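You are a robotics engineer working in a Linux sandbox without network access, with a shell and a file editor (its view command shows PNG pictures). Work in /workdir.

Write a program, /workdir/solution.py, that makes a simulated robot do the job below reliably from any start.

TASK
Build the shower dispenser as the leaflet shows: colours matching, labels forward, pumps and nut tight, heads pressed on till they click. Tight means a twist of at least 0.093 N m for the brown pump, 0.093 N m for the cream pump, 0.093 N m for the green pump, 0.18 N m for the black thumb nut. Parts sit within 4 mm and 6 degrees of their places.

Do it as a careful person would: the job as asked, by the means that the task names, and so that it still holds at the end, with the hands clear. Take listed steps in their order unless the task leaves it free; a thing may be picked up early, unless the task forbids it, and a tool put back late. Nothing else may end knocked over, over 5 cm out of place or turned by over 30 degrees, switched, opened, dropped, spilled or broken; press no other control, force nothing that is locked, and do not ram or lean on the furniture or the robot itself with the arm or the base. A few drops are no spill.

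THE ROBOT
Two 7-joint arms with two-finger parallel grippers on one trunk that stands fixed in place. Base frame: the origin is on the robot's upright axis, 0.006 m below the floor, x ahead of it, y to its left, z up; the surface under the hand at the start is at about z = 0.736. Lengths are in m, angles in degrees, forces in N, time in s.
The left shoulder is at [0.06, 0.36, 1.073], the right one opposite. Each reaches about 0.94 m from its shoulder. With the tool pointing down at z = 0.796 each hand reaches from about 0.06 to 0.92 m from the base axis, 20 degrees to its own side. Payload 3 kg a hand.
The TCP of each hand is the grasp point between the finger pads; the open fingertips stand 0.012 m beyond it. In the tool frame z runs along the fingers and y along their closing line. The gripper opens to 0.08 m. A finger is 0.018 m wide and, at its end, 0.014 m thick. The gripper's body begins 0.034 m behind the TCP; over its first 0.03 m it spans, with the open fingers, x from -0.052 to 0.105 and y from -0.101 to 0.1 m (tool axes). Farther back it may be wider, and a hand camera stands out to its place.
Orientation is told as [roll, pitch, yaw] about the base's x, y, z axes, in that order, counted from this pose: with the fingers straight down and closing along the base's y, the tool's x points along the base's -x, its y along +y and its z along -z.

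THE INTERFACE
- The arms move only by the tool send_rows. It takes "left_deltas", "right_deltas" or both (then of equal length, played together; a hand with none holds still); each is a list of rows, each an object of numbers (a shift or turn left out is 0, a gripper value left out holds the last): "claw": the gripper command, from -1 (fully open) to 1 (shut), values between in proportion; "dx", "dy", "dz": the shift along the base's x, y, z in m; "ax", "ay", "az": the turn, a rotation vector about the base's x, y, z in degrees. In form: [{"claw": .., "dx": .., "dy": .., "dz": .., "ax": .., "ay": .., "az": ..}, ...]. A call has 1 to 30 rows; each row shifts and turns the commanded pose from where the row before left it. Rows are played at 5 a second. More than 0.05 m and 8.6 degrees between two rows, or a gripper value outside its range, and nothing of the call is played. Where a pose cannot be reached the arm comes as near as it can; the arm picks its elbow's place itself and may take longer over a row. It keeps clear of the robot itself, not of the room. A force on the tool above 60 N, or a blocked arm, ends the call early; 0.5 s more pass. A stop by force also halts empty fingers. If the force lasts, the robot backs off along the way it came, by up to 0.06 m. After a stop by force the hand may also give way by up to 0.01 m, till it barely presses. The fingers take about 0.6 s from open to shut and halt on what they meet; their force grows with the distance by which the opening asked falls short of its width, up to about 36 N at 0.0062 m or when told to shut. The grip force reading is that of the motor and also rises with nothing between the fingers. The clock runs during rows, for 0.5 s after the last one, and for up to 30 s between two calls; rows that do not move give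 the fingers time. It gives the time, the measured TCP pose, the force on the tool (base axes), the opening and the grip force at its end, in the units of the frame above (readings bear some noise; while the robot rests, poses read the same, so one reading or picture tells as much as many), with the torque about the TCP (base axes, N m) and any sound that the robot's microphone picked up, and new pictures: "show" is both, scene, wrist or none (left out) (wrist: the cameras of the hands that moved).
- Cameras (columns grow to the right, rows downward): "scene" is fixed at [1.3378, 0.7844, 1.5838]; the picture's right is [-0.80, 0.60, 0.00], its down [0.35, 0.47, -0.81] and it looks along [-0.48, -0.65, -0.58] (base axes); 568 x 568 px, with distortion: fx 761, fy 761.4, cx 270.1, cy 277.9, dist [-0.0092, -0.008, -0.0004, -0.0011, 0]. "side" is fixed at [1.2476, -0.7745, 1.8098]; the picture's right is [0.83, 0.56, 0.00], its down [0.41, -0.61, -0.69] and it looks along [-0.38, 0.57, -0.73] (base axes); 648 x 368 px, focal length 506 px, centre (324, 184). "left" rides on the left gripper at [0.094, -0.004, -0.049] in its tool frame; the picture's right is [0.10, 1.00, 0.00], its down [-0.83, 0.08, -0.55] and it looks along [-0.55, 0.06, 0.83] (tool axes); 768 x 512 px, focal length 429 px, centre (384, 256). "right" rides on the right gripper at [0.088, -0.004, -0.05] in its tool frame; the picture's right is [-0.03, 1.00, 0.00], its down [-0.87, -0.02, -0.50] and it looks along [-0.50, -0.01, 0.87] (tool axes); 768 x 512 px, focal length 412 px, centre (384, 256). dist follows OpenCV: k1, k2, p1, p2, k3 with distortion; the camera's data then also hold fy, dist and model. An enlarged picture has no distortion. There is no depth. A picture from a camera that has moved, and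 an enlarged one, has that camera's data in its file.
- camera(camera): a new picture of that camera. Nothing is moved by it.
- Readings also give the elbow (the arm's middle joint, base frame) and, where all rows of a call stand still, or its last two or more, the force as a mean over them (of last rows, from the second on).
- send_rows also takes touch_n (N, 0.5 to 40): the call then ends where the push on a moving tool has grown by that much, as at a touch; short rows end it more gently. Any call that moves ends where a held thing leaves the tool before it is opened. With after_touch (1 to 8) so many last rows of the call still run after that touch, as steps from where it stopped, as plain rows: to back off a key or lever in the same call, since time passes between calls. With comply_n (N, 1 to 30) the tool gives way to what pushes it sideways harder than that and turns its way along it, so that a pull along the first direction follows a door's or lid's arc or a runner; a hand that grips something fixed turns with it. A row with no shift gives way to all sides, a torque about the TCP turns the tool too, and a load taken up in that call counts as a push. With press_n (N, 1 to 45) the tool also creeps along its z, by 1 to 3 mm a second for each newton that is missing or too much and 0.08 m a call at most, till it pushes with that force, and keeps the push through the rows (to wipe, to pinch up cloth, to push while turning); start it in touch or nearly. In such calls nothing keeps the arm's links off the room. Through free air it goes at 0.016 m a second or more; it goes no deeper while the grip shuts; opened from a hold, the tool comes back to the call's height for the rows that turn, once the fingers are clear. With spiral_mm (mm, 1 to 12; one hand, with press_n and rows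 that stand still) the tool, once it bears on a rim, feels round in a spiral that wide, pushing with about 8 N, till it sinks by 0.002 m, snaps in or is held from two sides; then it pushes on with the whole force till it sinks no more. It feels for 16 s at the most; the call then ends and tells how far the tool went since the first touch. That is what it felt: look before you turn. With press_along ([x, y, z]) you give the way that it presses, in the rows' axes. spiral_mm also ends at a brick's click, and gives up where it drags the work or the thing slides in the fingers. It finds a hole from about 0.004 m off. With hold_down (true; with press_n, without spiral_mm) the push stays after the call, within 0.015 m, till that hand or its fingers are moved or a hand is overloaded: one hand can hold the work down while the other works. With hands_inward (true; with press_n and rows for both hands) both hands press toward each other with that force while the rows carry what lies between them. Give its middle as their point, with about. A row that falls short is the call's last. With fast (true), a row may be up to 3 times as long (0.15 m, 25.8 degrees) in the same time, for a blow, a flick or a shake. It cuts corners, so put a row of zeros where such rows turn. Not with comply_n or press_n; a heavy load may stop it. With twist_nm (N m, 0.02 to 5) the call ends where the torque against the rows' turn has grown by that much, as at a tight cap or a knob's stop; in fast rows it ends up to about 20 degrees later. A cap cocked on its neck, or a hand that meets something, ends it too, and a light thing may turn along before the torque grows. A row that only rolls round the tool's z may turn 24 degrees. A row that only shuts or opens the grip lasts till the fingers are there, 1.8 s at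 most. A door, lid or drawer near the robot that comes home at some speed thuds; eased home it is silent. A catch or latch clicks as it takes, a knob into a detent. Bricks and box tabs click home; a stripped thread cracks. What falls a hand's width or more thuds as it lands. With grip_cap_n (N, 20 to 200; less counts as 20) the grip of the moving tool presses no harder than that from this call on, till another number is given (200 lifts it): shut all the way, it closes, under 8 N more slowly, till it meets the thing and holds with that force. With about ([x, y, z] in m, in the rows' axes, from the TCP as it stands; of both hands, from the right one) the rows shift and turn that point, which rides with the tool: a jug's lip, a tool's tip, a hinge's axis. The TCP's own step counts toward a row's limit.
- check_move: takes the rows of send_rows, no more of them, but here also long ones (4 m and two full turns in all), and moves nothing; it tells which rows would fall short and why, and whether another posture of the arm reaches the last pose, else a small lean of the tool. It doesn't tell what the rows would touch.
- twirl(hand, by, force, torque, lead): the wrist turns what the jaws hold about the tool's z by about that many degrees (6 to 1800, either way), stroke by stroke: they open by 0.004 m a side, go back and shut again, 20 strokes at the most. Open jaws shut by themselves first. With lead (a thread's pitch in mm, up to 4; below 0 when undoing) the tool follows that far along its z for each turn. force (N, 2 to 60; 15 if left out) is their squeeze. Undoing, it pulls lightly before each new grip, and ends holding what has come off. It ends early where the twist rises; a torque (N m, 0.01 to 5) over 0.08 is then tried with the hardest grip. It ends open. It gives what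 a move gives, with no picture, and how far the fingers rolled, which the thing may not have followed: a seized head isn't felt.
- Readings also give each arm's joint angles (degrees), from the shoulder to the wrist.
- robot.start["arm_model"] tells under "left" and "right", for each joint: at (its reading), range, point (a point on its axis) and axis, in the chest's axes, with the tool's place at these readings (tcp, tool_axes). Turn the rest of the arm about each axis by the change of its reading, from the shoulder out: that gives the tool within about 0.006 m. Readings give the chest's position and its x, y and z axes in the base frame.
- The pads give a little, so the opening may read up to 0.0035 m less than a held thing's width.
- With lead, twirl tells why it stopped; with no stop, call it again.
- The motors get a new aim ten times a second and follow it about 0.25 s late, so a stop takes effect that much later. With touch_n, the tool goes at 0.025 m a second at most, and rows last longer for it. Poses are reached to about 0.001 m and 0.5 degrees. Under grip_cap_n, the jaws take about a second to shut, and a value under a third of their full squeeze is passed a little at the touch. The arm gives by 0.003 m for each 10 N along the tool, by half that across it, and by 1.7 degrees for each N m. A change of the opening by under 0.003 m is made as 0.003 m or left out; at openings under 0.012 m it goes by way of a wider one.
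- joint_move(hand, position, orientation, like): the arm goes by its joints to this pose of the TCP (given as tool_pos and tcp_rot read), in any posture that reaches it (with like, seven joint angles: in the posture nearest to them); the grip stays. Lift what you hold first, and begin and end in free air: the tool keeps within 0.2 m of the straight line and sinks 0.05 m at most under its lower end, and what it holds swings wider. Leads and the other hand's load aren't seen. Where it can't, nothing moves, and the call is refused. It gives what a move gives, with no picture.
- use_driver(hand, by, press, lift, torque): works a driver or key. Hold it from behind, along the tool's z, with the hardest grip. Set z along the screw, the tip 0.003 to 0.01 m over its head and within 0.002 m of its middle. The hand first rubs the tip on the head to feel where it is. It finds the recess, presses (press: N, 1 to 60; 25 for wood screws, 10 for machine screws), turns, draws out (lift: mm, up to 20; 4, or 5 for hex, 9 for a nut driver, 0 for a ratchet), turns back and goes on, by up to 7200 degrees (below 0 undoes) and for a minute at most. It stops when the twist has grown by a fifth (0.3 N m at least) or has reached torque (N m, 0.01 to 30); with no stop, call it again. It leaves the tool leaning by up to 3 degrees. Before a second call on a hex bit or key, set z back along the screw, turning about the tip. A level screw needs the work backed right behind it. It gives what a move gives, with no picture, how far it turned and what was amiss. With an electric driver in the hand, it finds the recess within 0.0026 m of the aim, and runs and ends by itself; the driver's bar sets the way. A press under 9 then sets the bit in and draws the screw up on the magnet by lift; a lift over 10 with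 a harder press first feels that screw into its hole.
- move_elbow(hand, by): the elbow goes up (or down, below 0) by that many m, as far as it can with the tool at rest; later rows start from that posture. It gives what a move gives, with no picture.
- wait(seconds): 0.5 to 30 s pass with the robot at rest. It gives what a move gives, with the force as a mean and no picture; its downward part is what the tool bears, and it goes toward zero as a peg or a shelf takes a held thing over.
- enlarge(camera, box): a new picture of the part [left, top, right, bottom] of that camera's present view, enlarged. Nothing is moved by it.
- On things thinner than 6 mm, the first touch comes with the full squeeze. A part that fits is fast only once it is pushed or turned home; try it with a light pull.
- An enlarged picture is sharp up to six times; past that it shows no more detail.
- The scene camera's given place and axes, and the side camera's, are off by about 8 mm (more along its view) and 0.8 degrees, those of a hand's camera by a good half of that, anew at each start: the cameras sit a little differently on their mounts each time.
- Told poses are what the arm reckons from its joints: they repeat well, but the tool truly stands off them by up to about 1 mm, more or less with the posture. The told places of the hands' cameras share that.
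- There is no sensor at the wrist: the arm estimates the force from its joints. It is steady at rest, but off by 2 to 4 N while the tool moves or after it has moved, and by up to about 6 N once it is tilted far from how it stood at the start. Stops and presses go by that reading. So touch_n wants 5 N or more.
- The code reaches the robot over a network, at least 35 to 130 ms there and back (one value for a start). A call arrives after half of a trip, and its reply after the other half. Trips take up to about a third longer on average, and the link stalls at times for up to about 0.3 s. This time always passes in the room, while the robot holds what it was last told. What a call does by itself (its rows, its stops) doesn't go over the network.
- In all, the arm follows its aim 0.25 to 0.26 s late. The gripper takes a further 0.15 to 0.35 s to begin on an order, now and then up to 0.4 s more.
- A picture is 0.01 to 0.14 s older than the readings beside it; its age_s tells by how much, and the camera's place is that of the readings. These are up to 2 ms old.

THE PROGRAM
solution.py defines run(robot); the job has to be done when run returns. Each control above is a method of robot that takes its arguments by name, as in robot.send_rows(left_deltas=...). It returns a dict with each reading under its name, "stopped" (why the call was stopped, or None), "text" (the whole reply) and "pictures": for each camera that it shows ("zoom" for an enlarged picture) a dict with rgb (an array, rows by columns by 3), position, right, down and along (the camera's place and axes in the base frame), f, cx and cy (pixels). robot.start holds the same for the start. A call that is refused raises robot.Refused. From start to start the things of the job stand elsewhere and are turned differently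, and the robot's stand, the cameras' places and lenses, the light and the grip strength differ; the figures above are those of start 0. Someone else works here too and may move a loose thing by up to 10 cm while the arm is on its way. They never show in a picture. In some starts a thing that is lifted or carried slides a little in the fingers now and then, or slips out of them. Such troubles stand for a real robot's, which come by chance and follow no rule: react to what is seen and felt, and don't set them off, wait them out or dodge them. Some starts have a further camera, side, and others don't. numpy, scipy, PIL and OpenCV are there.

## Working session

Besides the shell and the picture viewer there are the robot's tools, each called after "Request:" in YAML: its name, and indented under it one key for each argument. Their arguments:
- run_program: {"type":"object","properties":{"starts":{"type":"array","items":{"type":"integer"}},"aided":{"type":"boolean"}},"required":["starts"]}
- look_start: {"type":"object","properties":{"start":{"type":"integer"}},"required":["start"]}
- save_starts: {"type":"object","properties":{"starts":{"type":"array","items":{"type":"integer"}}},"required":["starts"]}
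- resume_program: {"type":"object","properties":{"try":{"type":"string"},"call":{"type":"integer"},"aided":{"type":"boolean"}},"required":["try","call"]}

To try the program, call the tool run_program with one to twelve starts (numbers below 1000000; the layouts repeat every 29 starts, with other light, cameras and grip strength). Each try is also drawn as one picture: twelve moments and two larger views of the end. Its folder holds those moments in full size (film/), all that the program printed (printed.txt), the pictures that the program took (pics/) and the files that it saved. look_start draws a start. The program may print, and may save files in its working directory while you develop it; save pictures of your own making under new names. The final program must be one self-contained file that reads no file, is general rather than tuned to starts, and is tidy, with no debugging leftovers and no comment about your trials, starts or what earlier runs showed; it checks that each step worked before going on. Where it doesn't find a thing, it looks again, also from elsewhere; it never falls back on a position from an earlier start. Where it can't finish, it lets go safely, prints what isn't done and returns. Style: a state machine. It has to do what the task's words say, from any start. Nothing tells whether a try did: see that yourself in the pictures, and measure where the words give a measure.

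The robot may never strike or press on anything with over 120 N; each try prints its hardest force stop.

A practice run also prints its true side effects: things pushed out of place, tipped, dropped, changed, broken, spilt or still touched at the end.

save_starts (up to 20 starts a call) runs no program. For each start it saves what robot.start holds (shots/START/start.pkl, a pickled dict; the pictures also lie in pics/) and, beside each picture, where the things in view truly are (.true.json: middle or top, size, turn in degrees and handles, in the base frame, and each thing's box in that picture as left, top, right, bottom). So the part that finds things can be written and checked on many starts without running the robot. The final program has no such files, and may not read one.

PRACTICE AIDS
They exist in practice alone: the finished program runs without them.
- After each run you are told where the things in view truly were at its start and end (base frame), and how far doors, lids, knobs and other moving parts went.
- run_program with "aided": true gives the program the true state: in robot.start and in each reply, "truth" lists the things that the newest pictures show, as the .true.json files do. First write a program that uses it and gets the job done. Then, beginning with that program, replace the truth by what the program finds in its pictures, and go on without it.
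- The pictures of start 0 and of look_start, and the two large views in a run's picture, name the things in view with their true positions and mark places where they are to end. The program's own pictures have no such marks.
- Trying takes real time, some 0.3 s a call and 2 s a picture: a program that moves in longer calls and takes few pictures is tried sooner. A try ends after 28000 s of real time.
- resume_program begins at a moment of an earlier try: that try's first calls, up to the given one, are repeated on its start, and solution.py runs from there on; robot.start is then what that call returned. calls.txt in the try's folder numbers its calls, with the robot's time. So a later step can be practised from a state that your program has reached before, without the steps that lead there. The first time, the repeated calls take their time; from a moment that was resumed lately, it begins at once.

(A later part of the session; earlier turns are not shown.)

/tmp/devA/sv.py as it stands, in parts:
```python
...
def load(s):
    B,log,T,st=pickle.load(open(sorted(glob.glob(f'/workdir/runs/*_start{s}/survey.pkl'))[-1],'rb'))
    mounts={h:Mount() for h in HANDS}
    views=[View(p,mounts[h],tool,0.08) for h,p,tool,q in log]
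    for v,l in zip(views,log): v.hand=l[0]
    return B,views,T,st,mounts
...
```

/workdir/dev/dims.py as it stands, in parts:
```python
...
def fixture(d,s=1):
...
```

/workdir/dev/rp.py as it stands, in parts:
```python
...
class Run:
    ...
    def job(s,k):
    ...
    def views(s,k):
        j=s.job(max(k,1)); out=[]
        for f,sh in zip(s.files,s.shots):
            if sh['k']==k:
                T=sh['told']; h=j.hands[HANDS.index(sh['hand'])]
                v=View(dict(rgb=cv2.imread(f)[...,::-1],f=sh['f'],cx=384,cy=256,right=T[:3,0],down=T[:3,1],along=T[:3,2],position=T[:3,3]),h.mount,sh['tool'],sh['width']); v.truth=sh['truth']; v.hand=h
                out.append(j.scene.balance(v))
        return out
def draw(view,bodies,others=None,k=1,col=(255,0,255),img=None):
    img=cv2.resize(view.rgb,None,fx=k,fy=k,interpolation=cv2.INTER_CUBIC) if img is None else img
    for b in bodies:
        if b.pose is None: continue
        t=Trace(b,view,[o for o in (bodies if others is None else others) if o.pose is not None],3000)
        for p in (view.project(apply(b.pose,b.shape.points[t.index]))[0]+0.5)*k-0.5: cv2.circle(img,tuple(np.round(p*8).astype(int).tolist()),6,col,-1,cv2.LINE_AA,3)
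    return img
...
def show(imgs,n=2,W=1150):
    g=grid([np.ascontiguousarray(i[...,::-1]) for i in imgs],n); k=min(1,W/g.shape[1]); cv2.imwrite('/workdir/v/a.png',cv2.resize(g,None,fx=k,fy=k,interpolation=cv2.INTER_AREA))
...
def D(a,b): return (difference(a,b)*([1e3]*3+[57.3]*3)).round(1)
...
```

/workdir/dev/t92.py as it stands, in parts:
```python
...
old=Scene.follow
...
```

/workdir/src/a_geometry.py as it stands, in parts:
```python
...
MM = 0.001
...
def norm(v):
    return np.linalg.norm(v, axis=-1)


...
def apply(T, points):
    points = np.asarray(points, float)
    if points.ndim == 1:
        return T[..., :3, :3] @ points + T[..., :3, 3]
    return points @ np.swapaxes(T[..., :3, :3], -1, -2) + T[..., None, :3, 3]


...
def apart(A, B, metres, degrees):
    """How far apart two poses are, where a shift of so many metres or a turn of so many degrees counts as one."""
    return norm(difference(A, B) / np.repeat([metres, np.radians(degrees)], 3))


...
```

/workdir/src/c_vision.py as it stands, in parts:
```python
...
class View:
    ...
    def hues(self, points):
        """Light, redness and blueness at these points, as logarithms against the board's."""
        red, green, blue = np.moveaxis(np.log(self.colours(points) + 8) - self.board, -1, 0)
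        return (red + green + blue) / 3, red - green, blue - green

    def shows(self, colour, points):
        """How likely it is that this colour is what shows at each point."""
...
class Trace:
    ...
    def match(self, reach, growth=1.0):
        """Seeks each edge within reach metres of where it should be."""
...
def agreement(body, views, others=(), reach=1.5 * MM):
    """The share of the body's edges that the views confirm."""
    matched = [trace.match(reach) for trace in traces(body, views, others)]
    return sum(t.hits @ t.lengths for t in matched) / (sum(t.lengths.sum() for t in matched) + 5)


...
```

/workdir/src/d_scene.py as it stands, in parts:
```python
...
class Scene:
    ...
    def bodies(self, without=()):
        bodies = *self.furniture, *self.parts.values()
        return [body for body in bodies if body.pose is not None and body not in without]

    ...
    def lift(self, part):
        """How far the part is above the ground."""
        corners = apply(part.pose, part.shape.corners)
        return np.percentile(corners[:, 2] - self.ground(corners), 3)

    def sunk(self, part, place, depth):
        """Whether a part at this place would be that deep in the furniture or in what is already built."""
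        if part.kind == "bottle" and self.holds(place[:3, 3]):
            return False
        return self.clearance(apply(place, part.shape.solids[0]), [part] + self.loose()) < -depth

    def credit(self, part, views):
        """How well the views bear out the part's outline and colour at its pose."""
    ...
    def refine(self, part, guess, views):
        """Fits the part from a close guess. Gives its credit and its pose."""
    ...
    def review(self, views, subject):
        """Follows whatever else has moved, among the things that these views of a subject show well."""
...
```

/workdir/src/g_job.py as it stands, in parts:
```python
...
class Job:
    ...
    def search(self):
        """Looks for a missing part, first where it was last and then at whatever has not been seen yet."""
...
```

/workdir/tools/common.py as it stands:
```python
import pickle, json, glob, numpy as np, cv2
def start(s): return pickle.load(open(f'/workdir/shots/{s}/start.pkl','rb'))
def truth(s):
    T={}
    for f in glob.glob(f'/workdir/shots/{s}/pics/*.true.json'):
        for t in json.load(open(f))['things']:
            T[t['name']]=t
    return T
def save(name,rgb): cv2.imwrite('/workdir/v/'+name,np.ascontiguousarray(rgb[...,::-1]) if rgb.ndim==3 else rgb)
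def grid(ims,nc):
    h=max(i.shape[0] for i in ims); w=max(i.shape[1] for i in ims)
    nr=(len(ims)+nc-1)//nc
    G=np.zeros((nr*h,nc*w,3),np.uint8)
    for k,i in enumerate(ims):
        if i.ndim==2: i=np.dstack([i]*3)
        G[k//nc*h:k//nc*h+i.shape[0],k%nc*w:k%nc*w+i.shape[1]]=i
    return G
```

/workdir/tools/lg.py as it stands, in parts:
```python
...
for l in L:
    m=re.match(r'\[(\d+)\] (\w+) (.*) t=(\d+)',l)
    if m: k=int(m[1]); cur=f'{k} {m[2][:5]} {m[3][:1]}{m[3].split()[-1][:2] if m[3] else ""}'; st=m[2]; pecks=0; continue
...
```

```bash
cd /workdir; sed -n 290,560p src/f_plan.py; sed -n 44,112p src/e_arm.py; grep -n "def reach_along" -B36 -A26 src/e_arm.py
```

```text
    def spot_costs(self, points, radius=0.02):
        """How unfit places are for the part: too near other things, or too far from the arms that need it."""
        def distance(height):
            standing = self.others.points[self.others.points[:, 2] > self.scene.fixture.pose[2, 3] + height]
            return cKDTree(thinned(standing[:, :2], 0.003)).query(points[:, :2])[0]

        def stretch(hands):
            return np.min([norm((points - hand.chain.points[0])[:, :2]) for hand in hands], axis=0)

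        room = distance(MM) - radius
        takers = {pick.hand for pick in self.picks if pick.cost < self.pick_cost + 2} or self.hands
        return (2 * np.exp(-room / 0.02) + 3 * np.exp(-distance(0.035) / 0.05)
                + sum(15 * np.clip(stretch(hands) - 0.73, 0, None) for hands in (takers, [self.builder])))

    def spots(self, radius):
        """Free places with their costs: on the board and, for small parts, on top of the rack or the fitted plate."""
        scene, inset, plate = self.scene, radius / MM + 10, self.scene.parts["plate", "steel"]
        cells = scene.at(box(np.arange(BOARD_X[0] + inset, BOARD_X[1] - inset, 10),
                             np.arange(BOARD_Y[0] + inset, BOARD_Y[1] - inset, 10), [0]))
        costs, found = self.spot_costs(cells, radius) + 0.2 * scene.random.random(len(cells)), []
        for _ in range(16):
            found.append((cells[costs.argmin()], costs.min()))
            costs[norm(cells - found[-1][0]) < 0.06] = np.inf
        if self.part.kind in ("nut", "head"):
            found += [(ledge, 3.5) for ledge in scene.at((RACK_HOLES[1:] + RACK_HOLES[:-1]) / 2)]
            if scene.parts["nut", "black"].done:
                found += [(ledge, 3.5) for ledge in apply(plate.pose, box((-52, 52), [40], [PLATE]) * scene.unit)]
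        spots, costs = map(np.array, zip(*found))
        leans = np.array([0, -0.75, 0.75]) * min(SEAT_LEAN[self.part.kind], 40)
        turns = turn(Z, ALL_ROUND[::3])[:, None] @ turn(Y, leans)
        tools = (shift(spots + 0.02 * Z)[:, None, None] @ turns @ pose(TOOL_DOWN)).reshape(-1, 4, 4)
        able = tool_room(tools, 0.04, self.others) > LEAST_GAP
        able[able] = np.isfinite(self.builder.reach(tools[able], self.others)[1])
        costs += 2.5 * ~able.reshape(len(spots), -1).any(1)
        return [(spots[k], costs[k]) for k in np.argsort(costs)[:7]]

    def to_spot(self, up, sequel):
        """A move that sets the part on a free spot, with this direction of its own upward."""
        if not self.picks:
            return None
        shape, goals, rests, costs = self.part.shape, [], [], []
        spins, now = turn(Z, ALL_ROUND[::3]), self.place[2, :3]
        lie = swing(up, Z) @ shift(-shape.middle)
        rights_itself = angle(now, up) > 50 and self.part.kind != "bottle"
        slants = [0, 10, 20] + [31] * bool(up @ Z > 0.9) if rights_itself else [0]
        for spot, cost in self.spots(min(norm(apply(lie, shape.corners)[:, :2]).max(), 0.042)):
            for slant, drop in itertools.product(slants, (0, 0.005)):
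                leaning = turn(lie[:3, :3] @ np.cross(now, up) + 1e-9 * X, slant) @ lie
                rest, goal = (shift(spot + Z * (rise - apply(way, shape.corners)[:, 2].min())) @ spins @ way
                              for way, rise in ((lie, 0), (leaning, drop)))
                skins = apply(rest, shape.rough_skin)
                free = np.minimum(*(self.others.gaps(skins + rise * Z, 0.0) for rise in (0.012, 0.04))) > 0.0105
                goals, rests = goals + list(goal[free]), rests + list(rest[free])
                costs += [cost + 80 * drop + slant / 30] * free.sum()
        return self.leading_on("spot", *map(np.array, (goals, rests, costs)), 0.04, sequel) if goals else None

    def to_stand(self):
        """A move after which the part stands ready for its seat."""
        return self.to_rack() if self.part.kind == "pump" else self.to_spot(Z, Planner.to_seat)

    def onward(self):
        return self.to_seat() or self.to_stand()

    def aside(self, sequel=onward):
        """A move that lays the part on a free spot: much as it lies now, or on its side if it is upside down."""
        now = self.place[2, :3]
        sides = compass(np.array({"bottle": SQUARE, "head": (14, 166)}.get(self.part.kind, ALL_ROUND[::3])))
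        if self.part.kind == "plate" or (tilt(self.place) < 45 and self.part.kind != "pump"):
            return self.to_spot(Z, sequel)
        if self.part.round and 20 < tilt(self.place) < 160:
            return self.to_spot(unit(now * [1, 1, 0]), sequel)
        nearest = sides[np.argsort(angle(sides, now))[:1 + (tilt(self.place) > 150)]]
        return next(filter(None, (self.to_spot(side, sequel) for side in nearest)), None)

    # -- sliding it

    def slides(self, purpose, tools, costs, opening, place, bearings=np.nan, rise=0.0):
        """Moves that slide the part from a place, with the tool at one of these poses; the most promising first.
        A pose with a bearing serves only for that direction."""
        able = np.any([hand.near(tools) for hand in self.hands], axis=0)
        able[able] = way_room(tools[able], opening, STEP_IN, self.everything) > LEAST_GAP
        able[able] = np.min([hand.reach(tools[able], self.others)[1] for hand in self.hands], axis=0) < np.inf
        costs, place = costs + self.scene.dread(tools), shift(rise * Z) @ place
        ends = np.concatenate([length * compass(ALL_ROUND) for length in (0.02, 0.03, 0.06, 0.1, 0.16)])
        ends = ends[np.argsort(3 * norm(ends) + self.spot_costs(apply(place, self.part.core) + ends))]
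        while len(ends):
            end, ends = ends[0], ends[1:]
            keep = able & ~(np.abs(wrap(bearings - heading(end))) > 5)
            if not keep.any():
                continue
            gaps = self.gaps_along(place, end[None] + 0.3 * MM * Z)
            if gaps.min() < np.clip(gaps[0], -3 * MM, 0) - MM:
                continue
            move = stroke(self.hands, tools[keep], costs[keep], opening, np.array([0 * Z, end]) + rise * Z, self.others)
            if move:
                ends = ends[norm(ends - end) > 0.25 * norm(end)]
                yield replace(move, purpose=purpose, entry=inverse(self.place) @ move.entry, goal=shift(end) @ place)

    @cached_property
    def pushes(self):
        """Moves that set the fingertips down behind the part and push it."""
        skin, centre = apply(self.place, self.part.shape.skin), apply(self.place, self.part.core)
        place, bearings, anchors, found = self.place, ALL_ROUND, [centre], []
        if self.part.kind == "plate":
            bearings = bearings[np.abs(compass(bearings) @ place[:3, 0]) < 0.4]
            anchors = apply(place, box(np.arange(-68, 69, 17), [LIP_Y], [0]) * self.scene.unit)
            if tilt(place) > 1:
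                place = shift(np.r_[place[:2, 3], self.scene.fixture.pose[2, 3]]) @ turn(Z, heading(place[:3, 0]))
        for bearing, anchor, depth in itertools.product(bearings, anchors, (0.007, 0.011, 0.02)):
            lane = shift(anchor) @ turn(Z, bearing)
            ahead, askew = apply(inverse(lane), skin), abs(apply(inverse(lane), centre)[1])
            ahead = ahead[np.abs(ahead[:, 1]) < 0.02]
            level = min(ahead[:, 2].max(), ahead[:, 2].min() + 0.03) - depth
            tools = lane @ shift([ahead[ahead[:, 2] > level, 0].min() - 3 * MM, 0, level]) @ rakes(depth)
            found.append((tools, angle(tools[:, :3, 2], -Z) / 60 + 30 * askew + 0.007 / depth, [bearing] * len(tools)))
        tools, costs, bearings = map(np.concatenate, zip(*found))
        return list(itertools.islice(self.slides("rake", tools, costs, RAKE_OPENING, place, bearings), 10))

    def rake(self):
        """A move that pushes the part to where it can be taken."""
        costs = [0.5 * move.cost + self.supposing(move.goal).pick_cost for move in self.pushes]
        return self.pushes[np.argmin(costs)] if np.isfinite(costs).any() else None

    def nudge(self):
        """A move that at least pushes the part to a better place."""
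        return next((move for move in self.pushes if self.gain(move) > 0.1), None)

    def shove(self):
        """A move that pinches an end of a lying pump, or of the plate's lip, and drags the part to where it can be
        lifted. The fingers may stand askew: the part then swivels as they shut."""
        grips = grips_of(self.part.kind, self.part.shape, self.scene.unit)
        handles = {"pump": box([0], [0], (-50, 37)), "plate": box((-85, 85), [LIP_Y], [LIP])}.get(self.part.kind, ())
        sunk = self.scene.fixture.pose[2, 3] - apply(self.place, self.part.shape.corners)[:, 2].min()
        for yaw, handle in itertools.product((0, 15, -15, 30, -30, 45, -45), handles):
            pivot = apply(self.place, handle * self.scene.unit)
            place = about(pivot, turn(Z, yaw)) @ self.place
            tools = place @ grips.poses[grips.widths < 8 * MM]
            tools = tools[(norm(tools[:, :3, 3] - pivot) < 0.015) & (angle(tools[:, :3, 2], -Z) < 48)]
            moves = self.slides("shove", tools, angle(tools[:, :3, 2], -Z) / 40, 0.018 + 0.0006 * abs(yaw), place,
                                rise=sunk + 2 * MM if sunk > 3 * MM else 0)
            moves = list(itertools.islice(moves, 25))
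            picks = [len(Planner(self.scene, self.hands, self.part, move.goal, self.others).picks) for move in moves]
            if any(picks):
                return moves[np.argmax(picks)]
        return None

    # -- choosing

    def gain(self, move):
        return np.subtract(*self.spot_costs(apply(np.array([self.place, move.goal]), self.part.core)))

    def to_room(self):
        """A move that lays the part on a free spot, whether or not a next move is in sight from there."""
        return self.aside(bool) or self.to_spot(self.place[2, :3], bool)

    def anywhere(self):
        """Any move that takes the part to where there is more room, or nearer to the arms."""
        move = self.to_room()
        if self.holder or (move and self.gain(move) > 0.5):
            return move
        ways = [self.rake] if move else [self.shove, self.rake] if self.part.kind == "pump" else [self.rake, self.shove]
        return next(filter(None, (way() for way in ways)), move)

    def best(self, barred=()):
        """The move that brings the part nearest to its seat, leaving out some purposes; or None."""
        ways = {"seat": self.to_seat, "rack": self.to_stand, "aside": self.aside, "anywhere": self.anywhere}
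        return next(filter(None, (way() for purpose, way in ways.items() if purpose not in barred)), None)


class Coaxer(Planner):
    """A planner for a part that no plain grip fits. It bends grips, ways out and postures at random,
    and keeps what gains room."""

    GIVE = np.array([6 * MM, 3 * MM, 2 * MM, 0.35, 0.15, 0.35])

    def bent(self, hand, grips, genes):
        """The moves that rows of genes stand for, and the gaps that they leave. A row holds the grip's bend (6),
        the fingers' spare opening (1), the slant of the way (3) and the posture (7), which is mended in place."""
        chain, (bends, spare, slants) = hand.chain, np.split(genes[:, :10].clip(-1, 1, genes[:, :10]), (6, 7), 1)
        entries = grips.poses @ nudged(shift(MM * Z), bends * self.GIVE)
        tools, openings = self.place @ entries, grips.widths + (11 + 7 * spare[:, 0]) * MM
        ways, postures = 0.06 * unit(0.3 * Z - tools[:, :3, 2] + slants), genes[:, 10:]
        skin = apply(self.place, self.part.shape.skin[::len(self.part.shape.skin) // 60])
        gaps, others, everything = [ways[:, 2] / 3], self.others.close_by(), self.everything.close_by()
        for share in (0, 0.15, 0.4, 0.7, 1):
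            moved = shift(share * ways) @ tools
            gaps.append(tool_room(moved, openings, everything, -0.02) - 3 * MM * share)
            if share > 0:
                gaps.append(others.gaps(skin + share * ways[:, None], 2 * MM * share))
            if share in (0, 1):
                postures = chain.solve(moved, postures, 5)[0]
                genes[:, 10:] = genes[:, 10:] if share else postures
                gaps += [hand.limb_room(postures, others) - MM, (1.5 - chain.strain(postures).clip(0, 4)) * 4 * MM,
                         3 * MM - 4 * apart(chain.forward(postures), moved, 1, 300)]
        return (entries, openings, ways[:, None], postures), np.transpose(gaps)

    def bred(self, hand, grips):
        """The picks of one hand. Each grip is improved on its own, and the worse ones are given up by and by."""
        def faults():
            shortfall = (2.5 * MM - self.bent(hand, grips[lines], genes)[1]).clip(0)
            return (shortfall.max(1) + 0.3 * norm(shortfall)) / MM + 0.4 * norm(genes[:, :6]) + 0.3 * grips.costs[lines]

        random, lines = self.scene.random, np.arange(len(grips.costs))
        postures = hand.chain.postures_for(self.place @ grips.poses, random.normal(0, 0.7, len(lines)))[0]
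        genes = np.c_[np.zeros((len(lines), 10)), postures]
        for count in np.geomspace(200, 5, 60).astype(int):
            order = np.argsort(faults())
            best = order[np.sort(np.unique(lines[order], return_index=True)[1])][:count]
            lines, genes = (np.resize(values[best], (len(best) + 200, *values.shape[1:])) for values in (lines, genes))
            genes[len(best):] += (random.normal(size=(200, 17)) * np.repeat([1, 0.3], [10, 7])
                                  * np.exp(random.uniform(-3.3, -0.5, (200, 1))))
        grips = grips[lines[:len(best)]]
        moves, gaps = self.bent(hand, grips, genes[:len(best)])
        return [(gap, Move(hand, grips[k], 6 + grips.costs[k] - gap / MM, posture, entry, opening, way, way))
                for k, (gap, entry, opening, way, posture) in enumerate(zip(gaps.min(1), *moves))]

    @cached_property
    def brood(self):
        grips = grips_of(self.part.kind, self.part.shape, self.scene.unit)
        grips = grips[(angle((self.place @ grips.poses)[:, :3, 2], -Z) < 75) & (grips.costs < SLIDING_ONLY)]
        grips = replace(grips, costs=grips.costs + 3 * self.scene.dread(self.place @ grips.poses))
        grips = grips[tool_room(self.place @ grips.poses, grips.widths, self.others, -0.02) > -0.02]
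        within = [(hand, grips[hand.near(self.place @ grips.poses)]) for hand in self.hands]
        return [found for hand, near in within if len(near.costs) for found in self.bred(hand, near)]

    def leaving(self, least_gap):
        return sorted((pick for gap, pick in self.brood if gap > least_gap), key=lambda pick: pick.cost)

    @cached_property
    def picks(self):
        return self.leaving(LEAST_GAP)

    def graze(self):
        """A move on which the hand may lightly touch what stands round the part."""
        self.picks = self.leaving(GRAZE)
        return self.to_room()


def easing(scene, hands, part):
    """The leaflet or the board and a move that slides it a little, such that the part can then be taken; or None."""
    options = []
    if scene.leaflet:
        place, corners = scene.leaflet.pose, scene.leaflet.shape.corners
        face = (0.6 * corners[corners[:, 1].argmin()] + 0.4 * corners[corners[:, 2].argmax()]) * [0, 1, 1]
        options.append((scene.leaflet, apply(place, face), place[:3, 1], place @ shift(EASING * Y)))
    for side in (-1, 1):
        place, bar, pivot = scene.fixture.pose, *scene.at([RACK_HOLES[1] - [0, 21.5 * side, 11], [-160, -30, 0]])
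        swivel = about(pivot, turn(Z, side * np.degrees(EASING / norm(bar - pivot))))
        options.append((scene.fixture, bar, side * place[:3, 1], swivel @ place))
    for planner, (body, point, direction, goal) in itertools.product((Planner, Coaxer), options):
        step, riders, way = difference(body.pose, goal), scene.riders(body), np.array([(EASING + 3 * MM) * direction])
        tools = shift(point - 3 * MM * direction) @ turn(Z, heading(direction)) @ rakes(0.011)
        tools = tools[way_room(tools, RAKE_OPENING, STEP_IN, scene.obstacles()) > LEAST_GAP]
        costs = angle(tools[:, :3, 2], -Z) / 60
        move = stroke(hands, tools, costs, RAKE_OPENING, way, scene.obstacles([body, *riders]))
        if move and body not in scene.eased:
            body.move(step, riders)
            helps = planner(scene, hands, part).pick_cost < np.inf
            body.move(-step, riders)
            if helps:
                return body, replace(move, goal=goal)
    return None


def boxed_in(scene, hands, part):
    """Whether a part will be much harder to take once the parts before it are in their seats."""
    earlier = {other: scene.seat(other) for other in scene.parts.values()
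               if STEPS.index(other.kind) <= STEPS.index(part.kind) and other is not part}
    if part.kind == STEPS[0] or norm(part.centre - scene.holder.middle) > 0.3:
        return False
    later = Planner(scene.supposing(earlier), hands, part).pick_cost
class Chain:
    """The kinematics of one arm, for many postures at once."""

    def __init__(self, model, chest):
        self.at = np.radians(model["at"])
        self.low, self.high = np.radians(model["range"]).T
        self.points, self.axes = apply(chest, model["point"]), unit(model["axis"]) @ chest[:3, :3].T
        self.tool = chest @ pose(Rotation.from_matrix(np.transpose(model["tool_axes"])).as_matrix(), model["tcp"])
        self.twists = np.zeros((7, 4, 4))
        self.twists[:, :3, :3] = np.cross(np.eye(3), self.axes[:, None])
        self.twists[:, :3, 3] = np.cross(self.points, self.axes)
        self.squares = self.twists @ self.twists
        self.rest = np.radians([0, 20, 0, 95, 0, 70, -45])
        shoulder, upper, elbow, wrist = self.points[1:5]
        forearm = self.axes[4] * np.sign(self.axes[4] @ (wrist - elbow))
        limbs = [(1, shoulder + k * (upper - shoulder), 0.08 - 0.03 * k) for k in (0, 0.25, 0.5, 0.75)]
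        limbs += [(3, elbow + k * self.axes[3], 0.057) for k in (-0.06, -0.02, 0.02, 0.06)]
        limbs += [(3, wrist - k * forearm, 0.06) for k in (0.33, 0.28, 0.23)]
        limbs += [(joint, (elbow + end) / 2 + k * self.axes[3], 0.059) for k in (-0.03, 0.03)
                  for joint, end in ((2, upper + 0.25 * (shoulder - upper)), (3, wrist - 0.3 * forearm))]
        inward = -np.sign(shoulder[1]) * self.axes[5]
        limbs += [(4, wrist + k * inward, 0.052) for k in (-0.012, 0.022, 0.056, 0.09)]
        limbs += [(4, wrist - back * forearm + k * inward, 0.045)
                  for back, k in ((0.185, 0.035), (0.15, 0.062), (0.11, 0.08), (0.06, 0.088))]
        self.limb_joints, self.limb_centres, self.limb_radii = (np.array(column) for column in zip(*limbs))

    def links(self, postures):
        change = (np.atleast_2d(postures) - self.at)[..., None, None]
        links = np.eye(4) + np.sin(change) * self.twists + (1 - np.cos(change)) * self.squares
        for joint in range(1, 7):
            links[:, joint] = links[:, joint - 1] @ links[:, joint]
        return links

    def forward(self, postures):
        return self.links(postures)[:, -1] @ self.tool

    def limbs(self, postures):
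        links = self.links(postures)[:, self.limb_joints]
        return (links[..., :3, :3] @ self.limb_centres[..., None])[..., 0] + links[..., :3, 3]

    def jacobian(self, postures):
        links = self.links(postures)
        tools = links[:, -1] @ self.tool
        axes = np.einsum("njab,jb->nja", links[..., :3, :3], self.axes)
        points = np.einsum("njab,jb->nja", links[..., :3, :3], self.points) + links[..., :3, 3]
        return tools, np.concatenate([np.cross(axes, tools[:, None, :3, 3] - points), axes], 2).transpose(0, 2, 1)

    def solve(self, goals, postures, rounds=12, liking=None):
        """Postures near the given ones (drawn towards liking) for these tool poses, and which are reached."""
        postures = np.array(np.broadcast_to(postures, (len(goals), 7)))
        for k in range(rounds):
            tools, jacobian = self.jacobian(postures)
            error = difference(tools, goals)[..., None]
            drift = np.zeros_like(postures)
            if liking is not None and k < rounds - 6:
                drift = (liking - postures) * [0, 0.2, 0.4, 0.1, 0.25, 0.1, 0]
                drift += 0.8 * (np.clip(postures, self.low + 0.4, self.high - 0.4) - postures)
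            elif np.abs(error).max(initial=0) < 1e-4:
                break
            back = jacobian.transpose(0, 2, 1)
            step = drift + (back @ np.linalg.solve(jacobian @ back + 4e-4 * np.eye(6),
                                                   error - jacobian @ drift[..., None]))[..., 0]
            step *= 0.5 / np.maximum(np.abs(step).max(1, keepdims=True), 0.5)
            postures = np.clip(postures + step, self.low + 0.06, self.high - 0.06)
        return postures, norm(error[..., 0]) < 1e-3

    def postures_for(self, goals, swivel=0.0):
        """A natural posture for each tool pose, with the elbow swung out by about swivel radians."""
        seeds = np.tile(self.rest, (len(goals), 1))
362-        return centres, np.r_[self.chain.limb_radii, tool[:, 3]]
363-
364-    def limb_room(self, postures, obstacles):
365-        return obstacles.gaps(self.chain.limbs(postures)[:, 2:], self.chain.limb_radii[2:] + 3 * MM)
366-
367-    def room(self, postures, obstacles):
368-        """The gap that the arm and its load leave to the obstacles and to the other arm."""
369-        tools = self.chain.forward(postures)
370-        room = np.minimum(tool_room(tools, self.width, obstacles), self.limb_room(postures, obstacles))
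371-        if self.load:
372-            room = np.minimum(room, obstacles.gaps(apply(tools @ self.hold, self.load.shape.rough_skin), 0.0))
373-        (mine, radii), (theirs, others) = self.bulk(postures), self.other.bulk(self.other.posture)
374-        between = norm(mine[:, :, None] - theirs[0]) - radii[:, None] - others
375-        return np.minimum(room, between.min((1, 2)) - 0.1)
376-
377-    def near(self, tools):
378-        """Which tool poses put the wrist within the arm's length, and not in front of the other shoulder."""
379-        wrists = tools[:, :3, 3] - 0.207 * tools[:, :3, 2]
380-        return (norm(wrists - self.chain.points[0]) < 0.81) & (norm(wrists - self.other.chain.points[0]) > 0.38)
381-
382-    def reach(self, tools, obstacles):
383-        """For each tool pose, a posture whose limbs are clear, and its cost: infinite where there is none."""
384-        postures, costs = np.tile(self.chain.rest, (len(tools), 1)), np.full(len(tools), np.inf)
385-        hopeful = self.near(tools)
386-        cramped = np.zeros(len(tools), bool)
387-        for swivel in (0.0, -0.9, 0.9, -0.45, 0.45, -1.6, 1.6):
388-            todo = np.flatnonzero((hopeful if abs(swivel) in (0, 0.9) else cramped) & (costs > 0.7))
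389-            if len(todo):
390-                found, reached = self.chain.postures_for(tools[todo], swivel)
391-                strain, room = self.chain.strain(found), self.limb_room(found, obstacles)
392-                cost = strain + 0.1 * abs(swivel) + 0.05 * found[:, 4] ** 2 + 2.5 * (1 - room / Obstacles.FAR) ** 2
393-                cramped[todo] |= reached & (room < Obstacles.FAR)
394-                better = reached & (strain < 1.2) & (room > 3 * MM) & (cost < costs[todo])
395-                postures[todo[better]], costs[todo[better]] = found[better], cost[better]
396-        return postures, costs
397-
398:    def reach_along(self, tools, ways, obstacles):
399-        """Like reach(), where the arm must also go each of these ways. Gives the postures at the first way's end."""
400-        postures, costs = self.reach(tools, obstacles)
401-        able, ends = np.flatnonzero(np.isfinite(costs)), postures.copy()
402-        for way in ways[::-1] if len(able) else ():
403-            moved = postures[able]
404-            for offset in along(np.broadcast_to(way, (len(tools),) + way.shape[-2:])[able], 0.04)[1:]:
405-                moved, reached = self.chain.solve(shift(offset) @ tools[able], moved)
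406-                easy = reached & (self.chain.strain(moved) < 1.5) & (self.limb_room(moved, obstacles) > 3 * MM)
407-                costs[able[~easy]] = np.inf
408-            ends[able] = moved
409-        return ends, costs
410-
411-    # -- travel
412-
413-    def swing(self, start, end, goal=None):
414-        """Goes from one posture to another, in legs that are short and nearly straight."""
415-        path = self.chain.forward(np.linspace(start, end, 9))[:, :3, 3]
416-        bulge, change = path - np.linspace(path[0], path[-1], 9), np.abs(end - start)
417-        short = (change < [0.8, 0.8, 0.8, 0.8, 1.0, 1.0, 2.5]).all()
418-        if short and norm(bulge).max() < 0.1 and bulge[:, 2].min() > -0.03:
419-            try:
420-                return self.swing_to(end, goal)
421-            except self.robot.Refused:
422-                if change.max() < 0.2:
423-                    raise
424-        self.swing(start, (start + end) / 2)
```

```bash
cd /workdir; cat > dev/t96.py <<'EOF'
# moves of things that the hand had not touched
import sys,pickle,glob,os,numpy as np
sys.path[:0]=['/workdir/src']
SH=np.array([[.06,.36,1.073],[.06,-.36,1.073]]); n=0
for d in sorted(glob.glob('/workdir/runs/0[3-9][0-9]*')):
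    if not os.path.exists(d+'/snaps.pkl'): continue
    try: st,sn,sh=pickle.load(open(d+'/snaps.pkl','rb'))
    except Exception: continue
    if len(sn)<100: continue
    n+=1; last={}
    for s in sh:
        for name,t in s['truth'].items():
            c=np.array(t['centre']); k=s['k']
            if name in last and np.linalg.norm(c-last[name])>0.02 and sn[k][1]:
                key={'lock plate':('plate','steel'),'black thumb nut':('nut','black')}.get(name,(name.split()[-1],name.split()[0])); p=sn[k][1]['parts'].get(key)
                if not p or not p['handled']: print(d[-12:],k,sn[k][0],sn[k][1]['part'],name,((c-last[name])*1e3).round(),'reach %.3f -> %.3f'%tuple(np.linalg.norm(SH-x,axis=1).min() for x in (last[name],c)))
            last[name]=c
print(n)
EOF
python dev/t96.py | awk '{k=$1" "$2} c[k]++<2'; sed -n 560,570p src/f_plan.py
```

```text
s/032_start1 5 approach ('plate', 'steel') lock plate [ 39. -54.  -1.] reach 0.935 -> 0.957
s/032_start8 155 approach ('head', 'green') green pump head [-30.  51.   0.] reach 0.776 -> 0.754
s/032_start9 126 approach ('nut', 'black') black thumb nut [-73.  44.   0.] reach 0.861 -> 0.784
/034_start13 61 aim ('pump', 'brown') shower dispenser leaflet [-37.   3.   0.] reach 0.514 -> 0.490
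/034_start13 61 aim ('pump', 'brown') shower dispenser leaflet [-33.  -6.   1.] reach 0.490 -> 0.464
/034_start13 121 approach ('nut', 'black') black thumb nut [ 1. 53.  0.] reach 0.891 -> 0.880
s/034_start5 19 ease ('head', 'cream') cream pump [-21.  -2.  -1.] reach 0.859 -> 0.842
s/034_start5 19 ease ('head', 'cream') green pump [-27.   8.  -1.] reach 0.640 -> 0.623
s/034_start6 6 ease ('nut', 'black') brown pump [-27.   3.  -1.] reach 0.736 -> 0.714
s/034_start6 6 ease ('nut', 'black') cream pump [-20.  -5.  -1.] reach 0.693 -> 0.676
/037_start20 55 approach ('bottle', 'brown') brown dispenser bottle [-64. -19.   0.] reach 0.567 -> 0.516
/037_start20 135 gauge ('bottle', 'brown') folded blue pyjama top [-8. -8. 21.] reach 0.711 -> 0.689
/037_start20 137 aim ('bottle', 'brown') folded blue pyjama top [ 8.  6. 21.] reach 0.689 -> 0.677
/037_start21 107 inspect ('pump', 'cream') green pump [-53. 124.   0.] reach 0.674 -> 0.595
/037_start23 69 approach ('pump', 'green') black thumb nut [ 19. -71.   0.] reach 0.582 -> 0.581
/039_start30 186 ease ('pump', 'cream') shower dispenser leaflet [-32.  -3.   0.] reach 0.519 -> 0.496
/039_start30 231 approach ('nut', 'black') black thumb nut [ 26. -44.   0.] reach 0.862 -> 0.894
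/039_start32 35 ease ('head', 'green') lock plate [-19.  12.   0.] reach 0.685 -> 0.665
/039_start32 35 ease ('head', 'green') cream pump [-33.   5.   0.] reach 0.714 -> 0.686
/043_start44 42 approach ('bottle', 'brown') brown dispenser bottle [-36.  56.   0.] reach 0.534 -> 0.510
/043_start49 203 approach ('head', 'brown') brown pump head [-6. 98.  0.] reach 0.861 -> 0.824
48_start1031 5 approach ('nut', 'black') black thumb nut [86. 32.  0.] reach 0.924 -> 1.010
50
    later = Planner(scene.supposing(earlier), hands, part).pick_cost
    return later > 2.5 and later >= Planner(scene.supposing(dict.fromkeys(earlier)), hands, part).pick_cost + 1


def hindrance(scene, hands, part):
    """A loose part that keeps this one from being taken and can be taken itself, or None."""
    near = [other for other in scene.loose() if other is not part and norm(other.centre - part.centre) < 0.25]
    gone = dict.fromkeys(near)
    if Planner(scene.supposing(gone), hands, part).picks:
        for other in sorted(near, key=lambda other: -norm(other.centre - part.centre)):
            del gone[other]
```

```bash
cd /workdir; cat > tools/chk.py <<'EOF'
# chk.py NNN: near misses in a batch
import glob,re,sys,numpy as np
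for f in sorted(glob.glob(f'/workdir/runs/{sys.argv[1]}*/log.txt')):
    o=[]; worst=0; tries={}
    for l in open(f):
        m=re.match(r'\[(\d+)\] (\w+) (.*) t=',l)
        if m:
            k,st,p=m.groups()
            if st in('GRASP','SHOVE'): tries[p]=tries.get(p,0)+1
            if st in('EASE','SEARCH','PUSH','CONTRIVE','PUT_DOWN'): o.append(f'{k}{st[:4].lower()}')
        if re.search('leant on|hardest press|blocked|60 N|BUG|thud|crack',l): o.append(f'\n   {k} {st} '+l.strip()[-130:]+'\n')
        if l.startswith('Trouble'): o.append(f'{k}:'+l[9:].strip()[:46].replace('the ',''))
        m=re.search(r'holder err \[(.*?)\] (\S+)',l)
        if m and st=='INSPECT': worst=max(worst,np.hypot(*list(map(float,m[1].split()))[:2]))
    print(f.split('/')[-2],'holder %.1f'%worst,{p:n for p,n in tries.items() if n>3},'; '.join(o))
EOF
python tools/chk.py 048
```

```text
048_start1031 holder 3.2 {} 5:black nut is not where it was; 13cont; 13:there is no clear way to move black nut; 125:steel plate slipped out of fingers; 128sear; 146cont; 146:there is no clear way to move black nut; 152cont; 152:there is no clear way to move black nut; 158cont; 158:there is no clear way to move black nut
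048_start1038 holder 1.7 {} 149:green head slipped out of fingers; 152sear; 158:green head slipped out of fingers; 161sear; 187:brown head slipped out of fingers; 190sear
048_start1039 holder 3.5 {} 142sear; 145sear; 150:steel plate slipped out of fingers; 153sear; 156sear; 159sear
048_start1040 holder 2.3 {} 117:fingers did not get cream pump
048_start1041 holder 1.9 {} 62:brown pump does not go into its place
048_start1042 holder 2.6 {} 
048_start1043 holder 2.3 {} 
048_start1051 holder 2.8 {} 
```

```bash
cd /workdir; python tools/lg.py 048_start1039 128 175 | cut -c1-150; python tools/lg.py 048_start1038 140 165 | cut -c1-150
```

```text
128 PLAN bpu seat left lean 0 w 29.3 cost 0.9 [ 0. 0. 18.]
129 APPRO bpu tilt 0.3/0 err [ 1.2 0. -0.5] yaw -65.6 cpu 0
131 GAUGE bpu tilt 0.5/0 err [ 0.8 0.2 -0.8] yaw -65.4 hold [-0.5 -0. -0.7 0.1 0.8 -0.4]
133 AIM bpu tilt 0.1/0 err [ 0.4 0. -1.1] yaw -64.8 misfit 1.2 93.0 0.1 0.0 mate [-0.4 0.3] hold [-0.4 0.1 -0.5 0.1 0.8 -0.9]
134 INSER bpu misfit 0.2 5.7 0.1 0.0 False pecks 1
136 SCREW bpu misfit 0.7 0.2 0.0 0.0 cpu 0
137 INSPE bpu tilt 1.5/0 err [ 0.8 2.2 -0.4] yaw 70.0 misfit 1.2 -0.5 1.5 0.0
138 JUDGE bpu DONE
140 INSPE spl LOST[0.849, -0.122, 0.752]
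142 SEARC spl tilt 0.0/0 err [-0.1 0.3 -0.7] yaw -0.3 cpu 2
143 INSPE spl LOST[0.849, -0.122, 0.752]
145 SEARC spl tilt 0.0/0 err [-0. 0.2 -0.7] yaw -0.3 cpu 2
146 INSPE spl tilt 0.0/0 err [ 0. -0.3 -0.7] yaw -0.2
148 PLAN spl spot right lean 5 w 2.0 cost 3.0 [ 31. -22. 18.]
149 APPRO spl tilt 0.0/0 err [-0.8 -0.2 -0.7] yaw -0.4 cpu 0
150 #515 r [0.0, 0.0, 50.0] {touch_n: 15} z 0.8017 F [0.3, 0.2, -1.4] w 0.0 g 30.6 STOP row 2: the held thing left the tool |
150 Trouble: the steel plate slipped out of the fingers
153 SEARC spl tilt 0.0/0 err [-0.2 0.6 -0.7] yaw 0.3 cpu 2
154 INSPE spl LOST[0.845, -0.12, 0.752]
156 SEARC spl tilt 0.0/0 err [-0.1 -0.2 -0.7] yaw 0.4 cpu 2
157 INSPE spl LOST[0.845, -0.12, 0.752]
159 SEARC spl tilt 0.0/0 err [-0.5 -0.2 -0.7] yaw 0.5 cpu 2
160 INSPE spl tilt 0.0/0 err [-0.2 -0.6 -0.7] yaw 0.4
163 PLAN spl spot right lean 10 w 2.0 cost 2.9 [ 1. -22. 18.]
164 APPRO spl tilt 0.0/0 err [-0.9 -0.3 -0.7] yaw 0.4 cpu 0
166 GAUGE spl tilt 0.3/0 err [-1. -0.2 -0.4] yaw -0.4 hold [-0.2 0.3 0.7 -0.2 0.3 -0.1]
168 AIM spl tilt 0.5/0 err [-0.7 -1.1 0.2] yaw -0.3 hold [-0.4 0.6 0.7 -0.7 0.2 0.2]
171 INSPE spl tilt 0.0/0 err [-0.1 -0.3 -0.7] yaw 0.3
174 PLAN spl seat left lean 5 w 2.0 cost 1.4 [ 31. -22. 18.]
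175 APPRO spl tilt 0.0/0 err [ 0.2 0.3 -0.7] yaw 0.5 cpu 0
140 INSPE bnu tilt 0.9/0 err [ 0.2 -0.6 -0.1] yaw -48.9 misfit 0.5 1.1 0.9 0.0
141 JUDGE bnu DONE
142 CHOOS bnu cpu 13
143 INSPE ghe tilt 0.0/0 err [0.6 0.1 0.9] yaw -0.2
145 PLAN ghe seat right lean 10 w 24.0 cost 1.0 [ 0. 1. 19.]
146 APPRO ghe tilt 0.0/0 err [ 0.6 -0.2 0.9] yaw 0.3 cpu 0
148 GAUGE ghe tilt 0.2/0 err [ 0.6 -1. 0.7] yaw -0.1 hold [ 0.4 -0.1 -0.2 0.3 0.3 0.4]
149 #546 r joint   z 0.8225 F [0.0, 0.9, -0.3] w 0.0 g 26.1 STOP stopped: the held thing left the tool |
149 Trouble: the green head slipped out of the fingers
152 SEARC ghe tilt 8.0/0 err [ 0.7 -0.4 0.1] yaw 3.7 cpu 2
153 INSPE ghe tilt 0.0/0 err [-0.2 -0.5 0.9] yaw -0.3
155 CHOOS ghe cpu 11
156 PLAN ghe seat right lean 10 w 24.0 cost 1.0 [-0. 1. 19.]
157 APPRO ghe tilt 0.0/0 err [ 0.4 -1.4 0.9] yaw 0.9 cpu 0
158 #561 r [0.0, 0.0, 50.0] {touch_n: 15} z 0.7976 F [-0.9, 0.5, -1.0] w 0.0 g 25.4 STOP row 2: the held thing left the tool |
158 Trouble: the green head slipped out of the fingers
161 SEARC ghe tilt 0.0/0 err [ 0. -0.4 0.9] yaw 0.9 cpu 2
162 INSPE ghe tilt 0.0/0 err [ 0.2 -0.3 0.9] yaw 0.7
164 CHOOS ghe cpu 12
165 INSPE che tilt 0.0/0 err [-0.1 0.2 0.9] yaw 0.3
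```

```bash
cd /workdir; cat > dev/t97.py <<'EOF'
from rp import *
R=Run('048_start1039'); out=[]
for k in (140,143,146,154,157,160):
    vs=R.views(k); j=R.job(k); S=j.scene; p=j.part; others=S.bodies([p]); solid=p.shape.solids[0]
    inner = apply(p.pose, p.core + 0.6 * (solid - p.core)[::len(solid) // 40 + 1])
    print(k,'credit %.2f agree %.2f'%(S.credit(p,vs),agreement(p,vs,others)),[(round(agreement(p,[v],others),2),round(float(v.shows('steel',inner).mean()),2),np.median(v.hues(inner),axis=1).round(2)) for v in vs])
    if k in(140,146): out+=[draw(v,[p]) for v in vs]
show(out)
EOF
cd dev; OPENBLAS_NUM_THREADS=1 python t97.py; grep -c "LOST" ../runs/0[34]*/log.txt | grep -v ":0" | tr '\n' ' '
```

```text
140 credit 0.56 agree 0.56 [(0.64, 0.95, array([0.7 , 0.11, 0.14], dtype=float32)), (0.37, 0.94, array([0.52, 0.11, 0.07], dtype=float32))]
143 credit 0.73 agree 0.73 [(0.61, 0.94, array([0.19, 0.11, 0.08], dtype=float32)), (0.85, 0.99, array([0.58, 0.12, 0.08], dtype=float32))]
146 credit 0.80 agree 0.80 [(0.87, 0.91, array([0.77, 0.07, 0.13], dtype=float32)), (0.7, 0.94, array([0.25, 0.13, 0.07], dtype=float32))]
154 credit 0.71 agree 0.71 [(0.63, 0.98, array([0.16, 0.12, 0.06], dtype=float32)), (0.77, 0.99, array([0.54, 0.12, 0.08], dtype=float32))]
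157 credit 0.73 agree 0.73 [(0.68, 0.95, array([0.31, 0.11, 0.09], dtype=float32)), (0.76, 0.98, array([0.54, 0.12, 0.07], dtype=float32))]
160 credit 0.79 agree 0.79 [(0.73, 0.94, array([0.32, 0.1 , 0.1 ], dtype=float32)), (0.83, 0.97, array([0.64, 0.1 , 0.08], dtype=float32))]
../runs/030_start14/log.txt:9 ../runs/030_start28/log.txt:1 ../runs/030_start7/log.txt:2 ../runs/032_start14/log.txt:1 ../runs/032_start4/log.txt:1 ../runs/034_start12/log.txt:3 ../runs/037_start24/log.txt:2 ../runs/039_start37/log.txt:1 ../runs/043_start43/log.txt:2 ../runs/048_start1039/log.txt:4 
```

View /workdir/v/a.png

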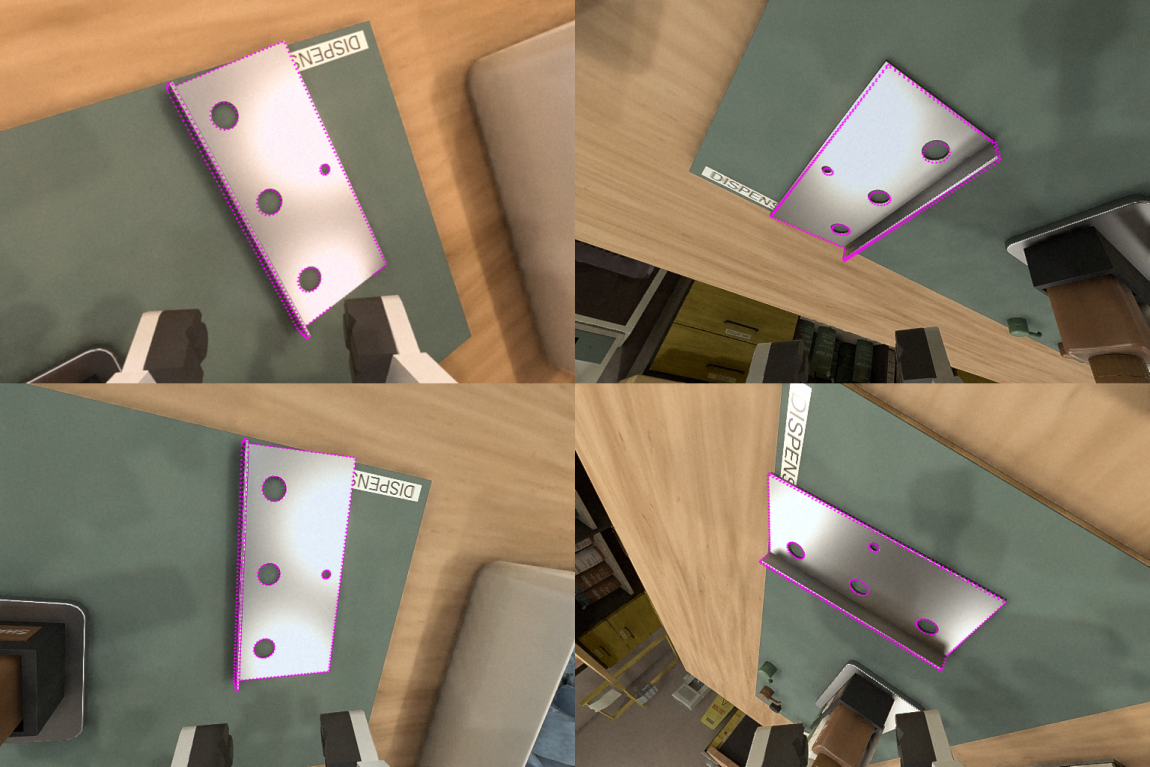

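```bash
cd /workdir; cat > dev/t97.py <<'EOF'
from rp import *
R=Run('048_start1039'); out=[]
for k in (140,143,146,154,157,160):
    vs=R.views(k); j=R.job(k); S=j.scene; p=j.part; b=p.pose; f=S.fixture.pose; old={q:q.pose for q in S.parts.values()}
    S.review(vs,p); print(k,[v.hand.name for v in vs],D(f,S.fixture.pose),[(q.name,q.pose is not None and D(old[q],q.pose)[:3]) for q in S.parts.values() if old[q] is not None and (q.pose is None or apart(old[q],q.pose,.006,10)>1)],end=' ')
    c,_=S.refine(p,p.pose,vs); print(round(c,2),D(b,p.pose),'lift',S.lift(p),S.sunk(p,p.pose,4.5*MM),agreement(p,vs,S.bodies([p])))
EOF
cd dev; OPENBLAS_NUM_THREADS=1 python t97.py; grep -B1 "LOST" ../runs/043_start43/log.txt ../runs/039_start37/log.txt ../runs/037_start24/log.txt | cut -c1-200
```

```text
140 ['left', 'right'] [-0.1 -0.1 -0.   0.   0.   0.1] [] 0.34 [ 0.5 -1.2 -1.2 -0.6 -0.2  0.2] lift -0.0014399619960464127 False 0.8467046292584599
143 ['right', 'right'] [-0.1 -2.3 -0.   0.   0.  -0.1] [] 0.34 [ 0.3 -0.8 -1.  -0.3 -0.1 -0. ] lift -0.0011340626119263342 False 0.8378698290453592
146 ['right', 'right'] [ 0.3 -0.6 -0.   0.   0.   0. ] [] 0.65 [ 0.1 -0.6 -0.7  0.   0.1  0.1] lift -0.0008950534450884451 False 0.8901216005372194
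154 ['right', 'right'] [-0.2  1.1 -0.   0.   0.  -0.1] [] 0.35 [-0.1 -1.  -0.8 -0.1  0.  -0. ] lift -0.000888891262365854 False 0.8655687311641397
157 ['right', 'right'] [-0.3 -0.9 -0.   0.   0.   0. ] [] 0.35 [-0.1 -0.3 -1.1 -0.  -0.3  0. ] lift -0.0015166280168584846 False 0.8841055088167944
160 ['right', 'right'] [ 0.2  0.4 -0.   0.   0.  -0. ] [] 0.63 [ 0.3 -0.3 -0.7 -0.2 -0.2 -0. ] lift -0.0010658839621496107 False 0.8736831764367134
../runs/043_start43/log.txt-[7] INSPECT steel plate t=148
../runs/043_start43/log.txt:    = LOST[0.843, -0.073, 0.738] True holder err [-0.5 -0.1 -0.6] 0.5 cpu 2
--
../runs/043_start43/log.txt-[105] INSPECT cream pump t=884
../runs/043_start43/log.txt:    = LOST[0.702, -0.009, 0.81] True holder err [-0.2 -0.8 -0.6] -0.2 cpu 4
--
../runs/039_start37/log.txt-[96] INSPECT steel plate t=835
../runs/039_start37/log.txt:    = LOST[0.6, 0.263, 0.739] True holder err [-1.   0.5  1.6] -1.0 cpu 2
--
../runs/037_start24/log.txt-[103] INSPECT brown pump t=718
../runs/037_start24/log.txt:    = LOST[0.738, -0.014, 0.936] True holder err [ 0.1 -0.1 -0. ] -0.3 cpu 7
--
../runs/037_start24/log.txt-   #363 l joint   z 0.9214 F [0.4, -0.2, 0.7] Tz 0.09 w 41.3 g 0.1  | heard: thud
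../runs/037_start24/log.txt:    = LOST[0.791, 0.112, 0.769] True cpu 43
```

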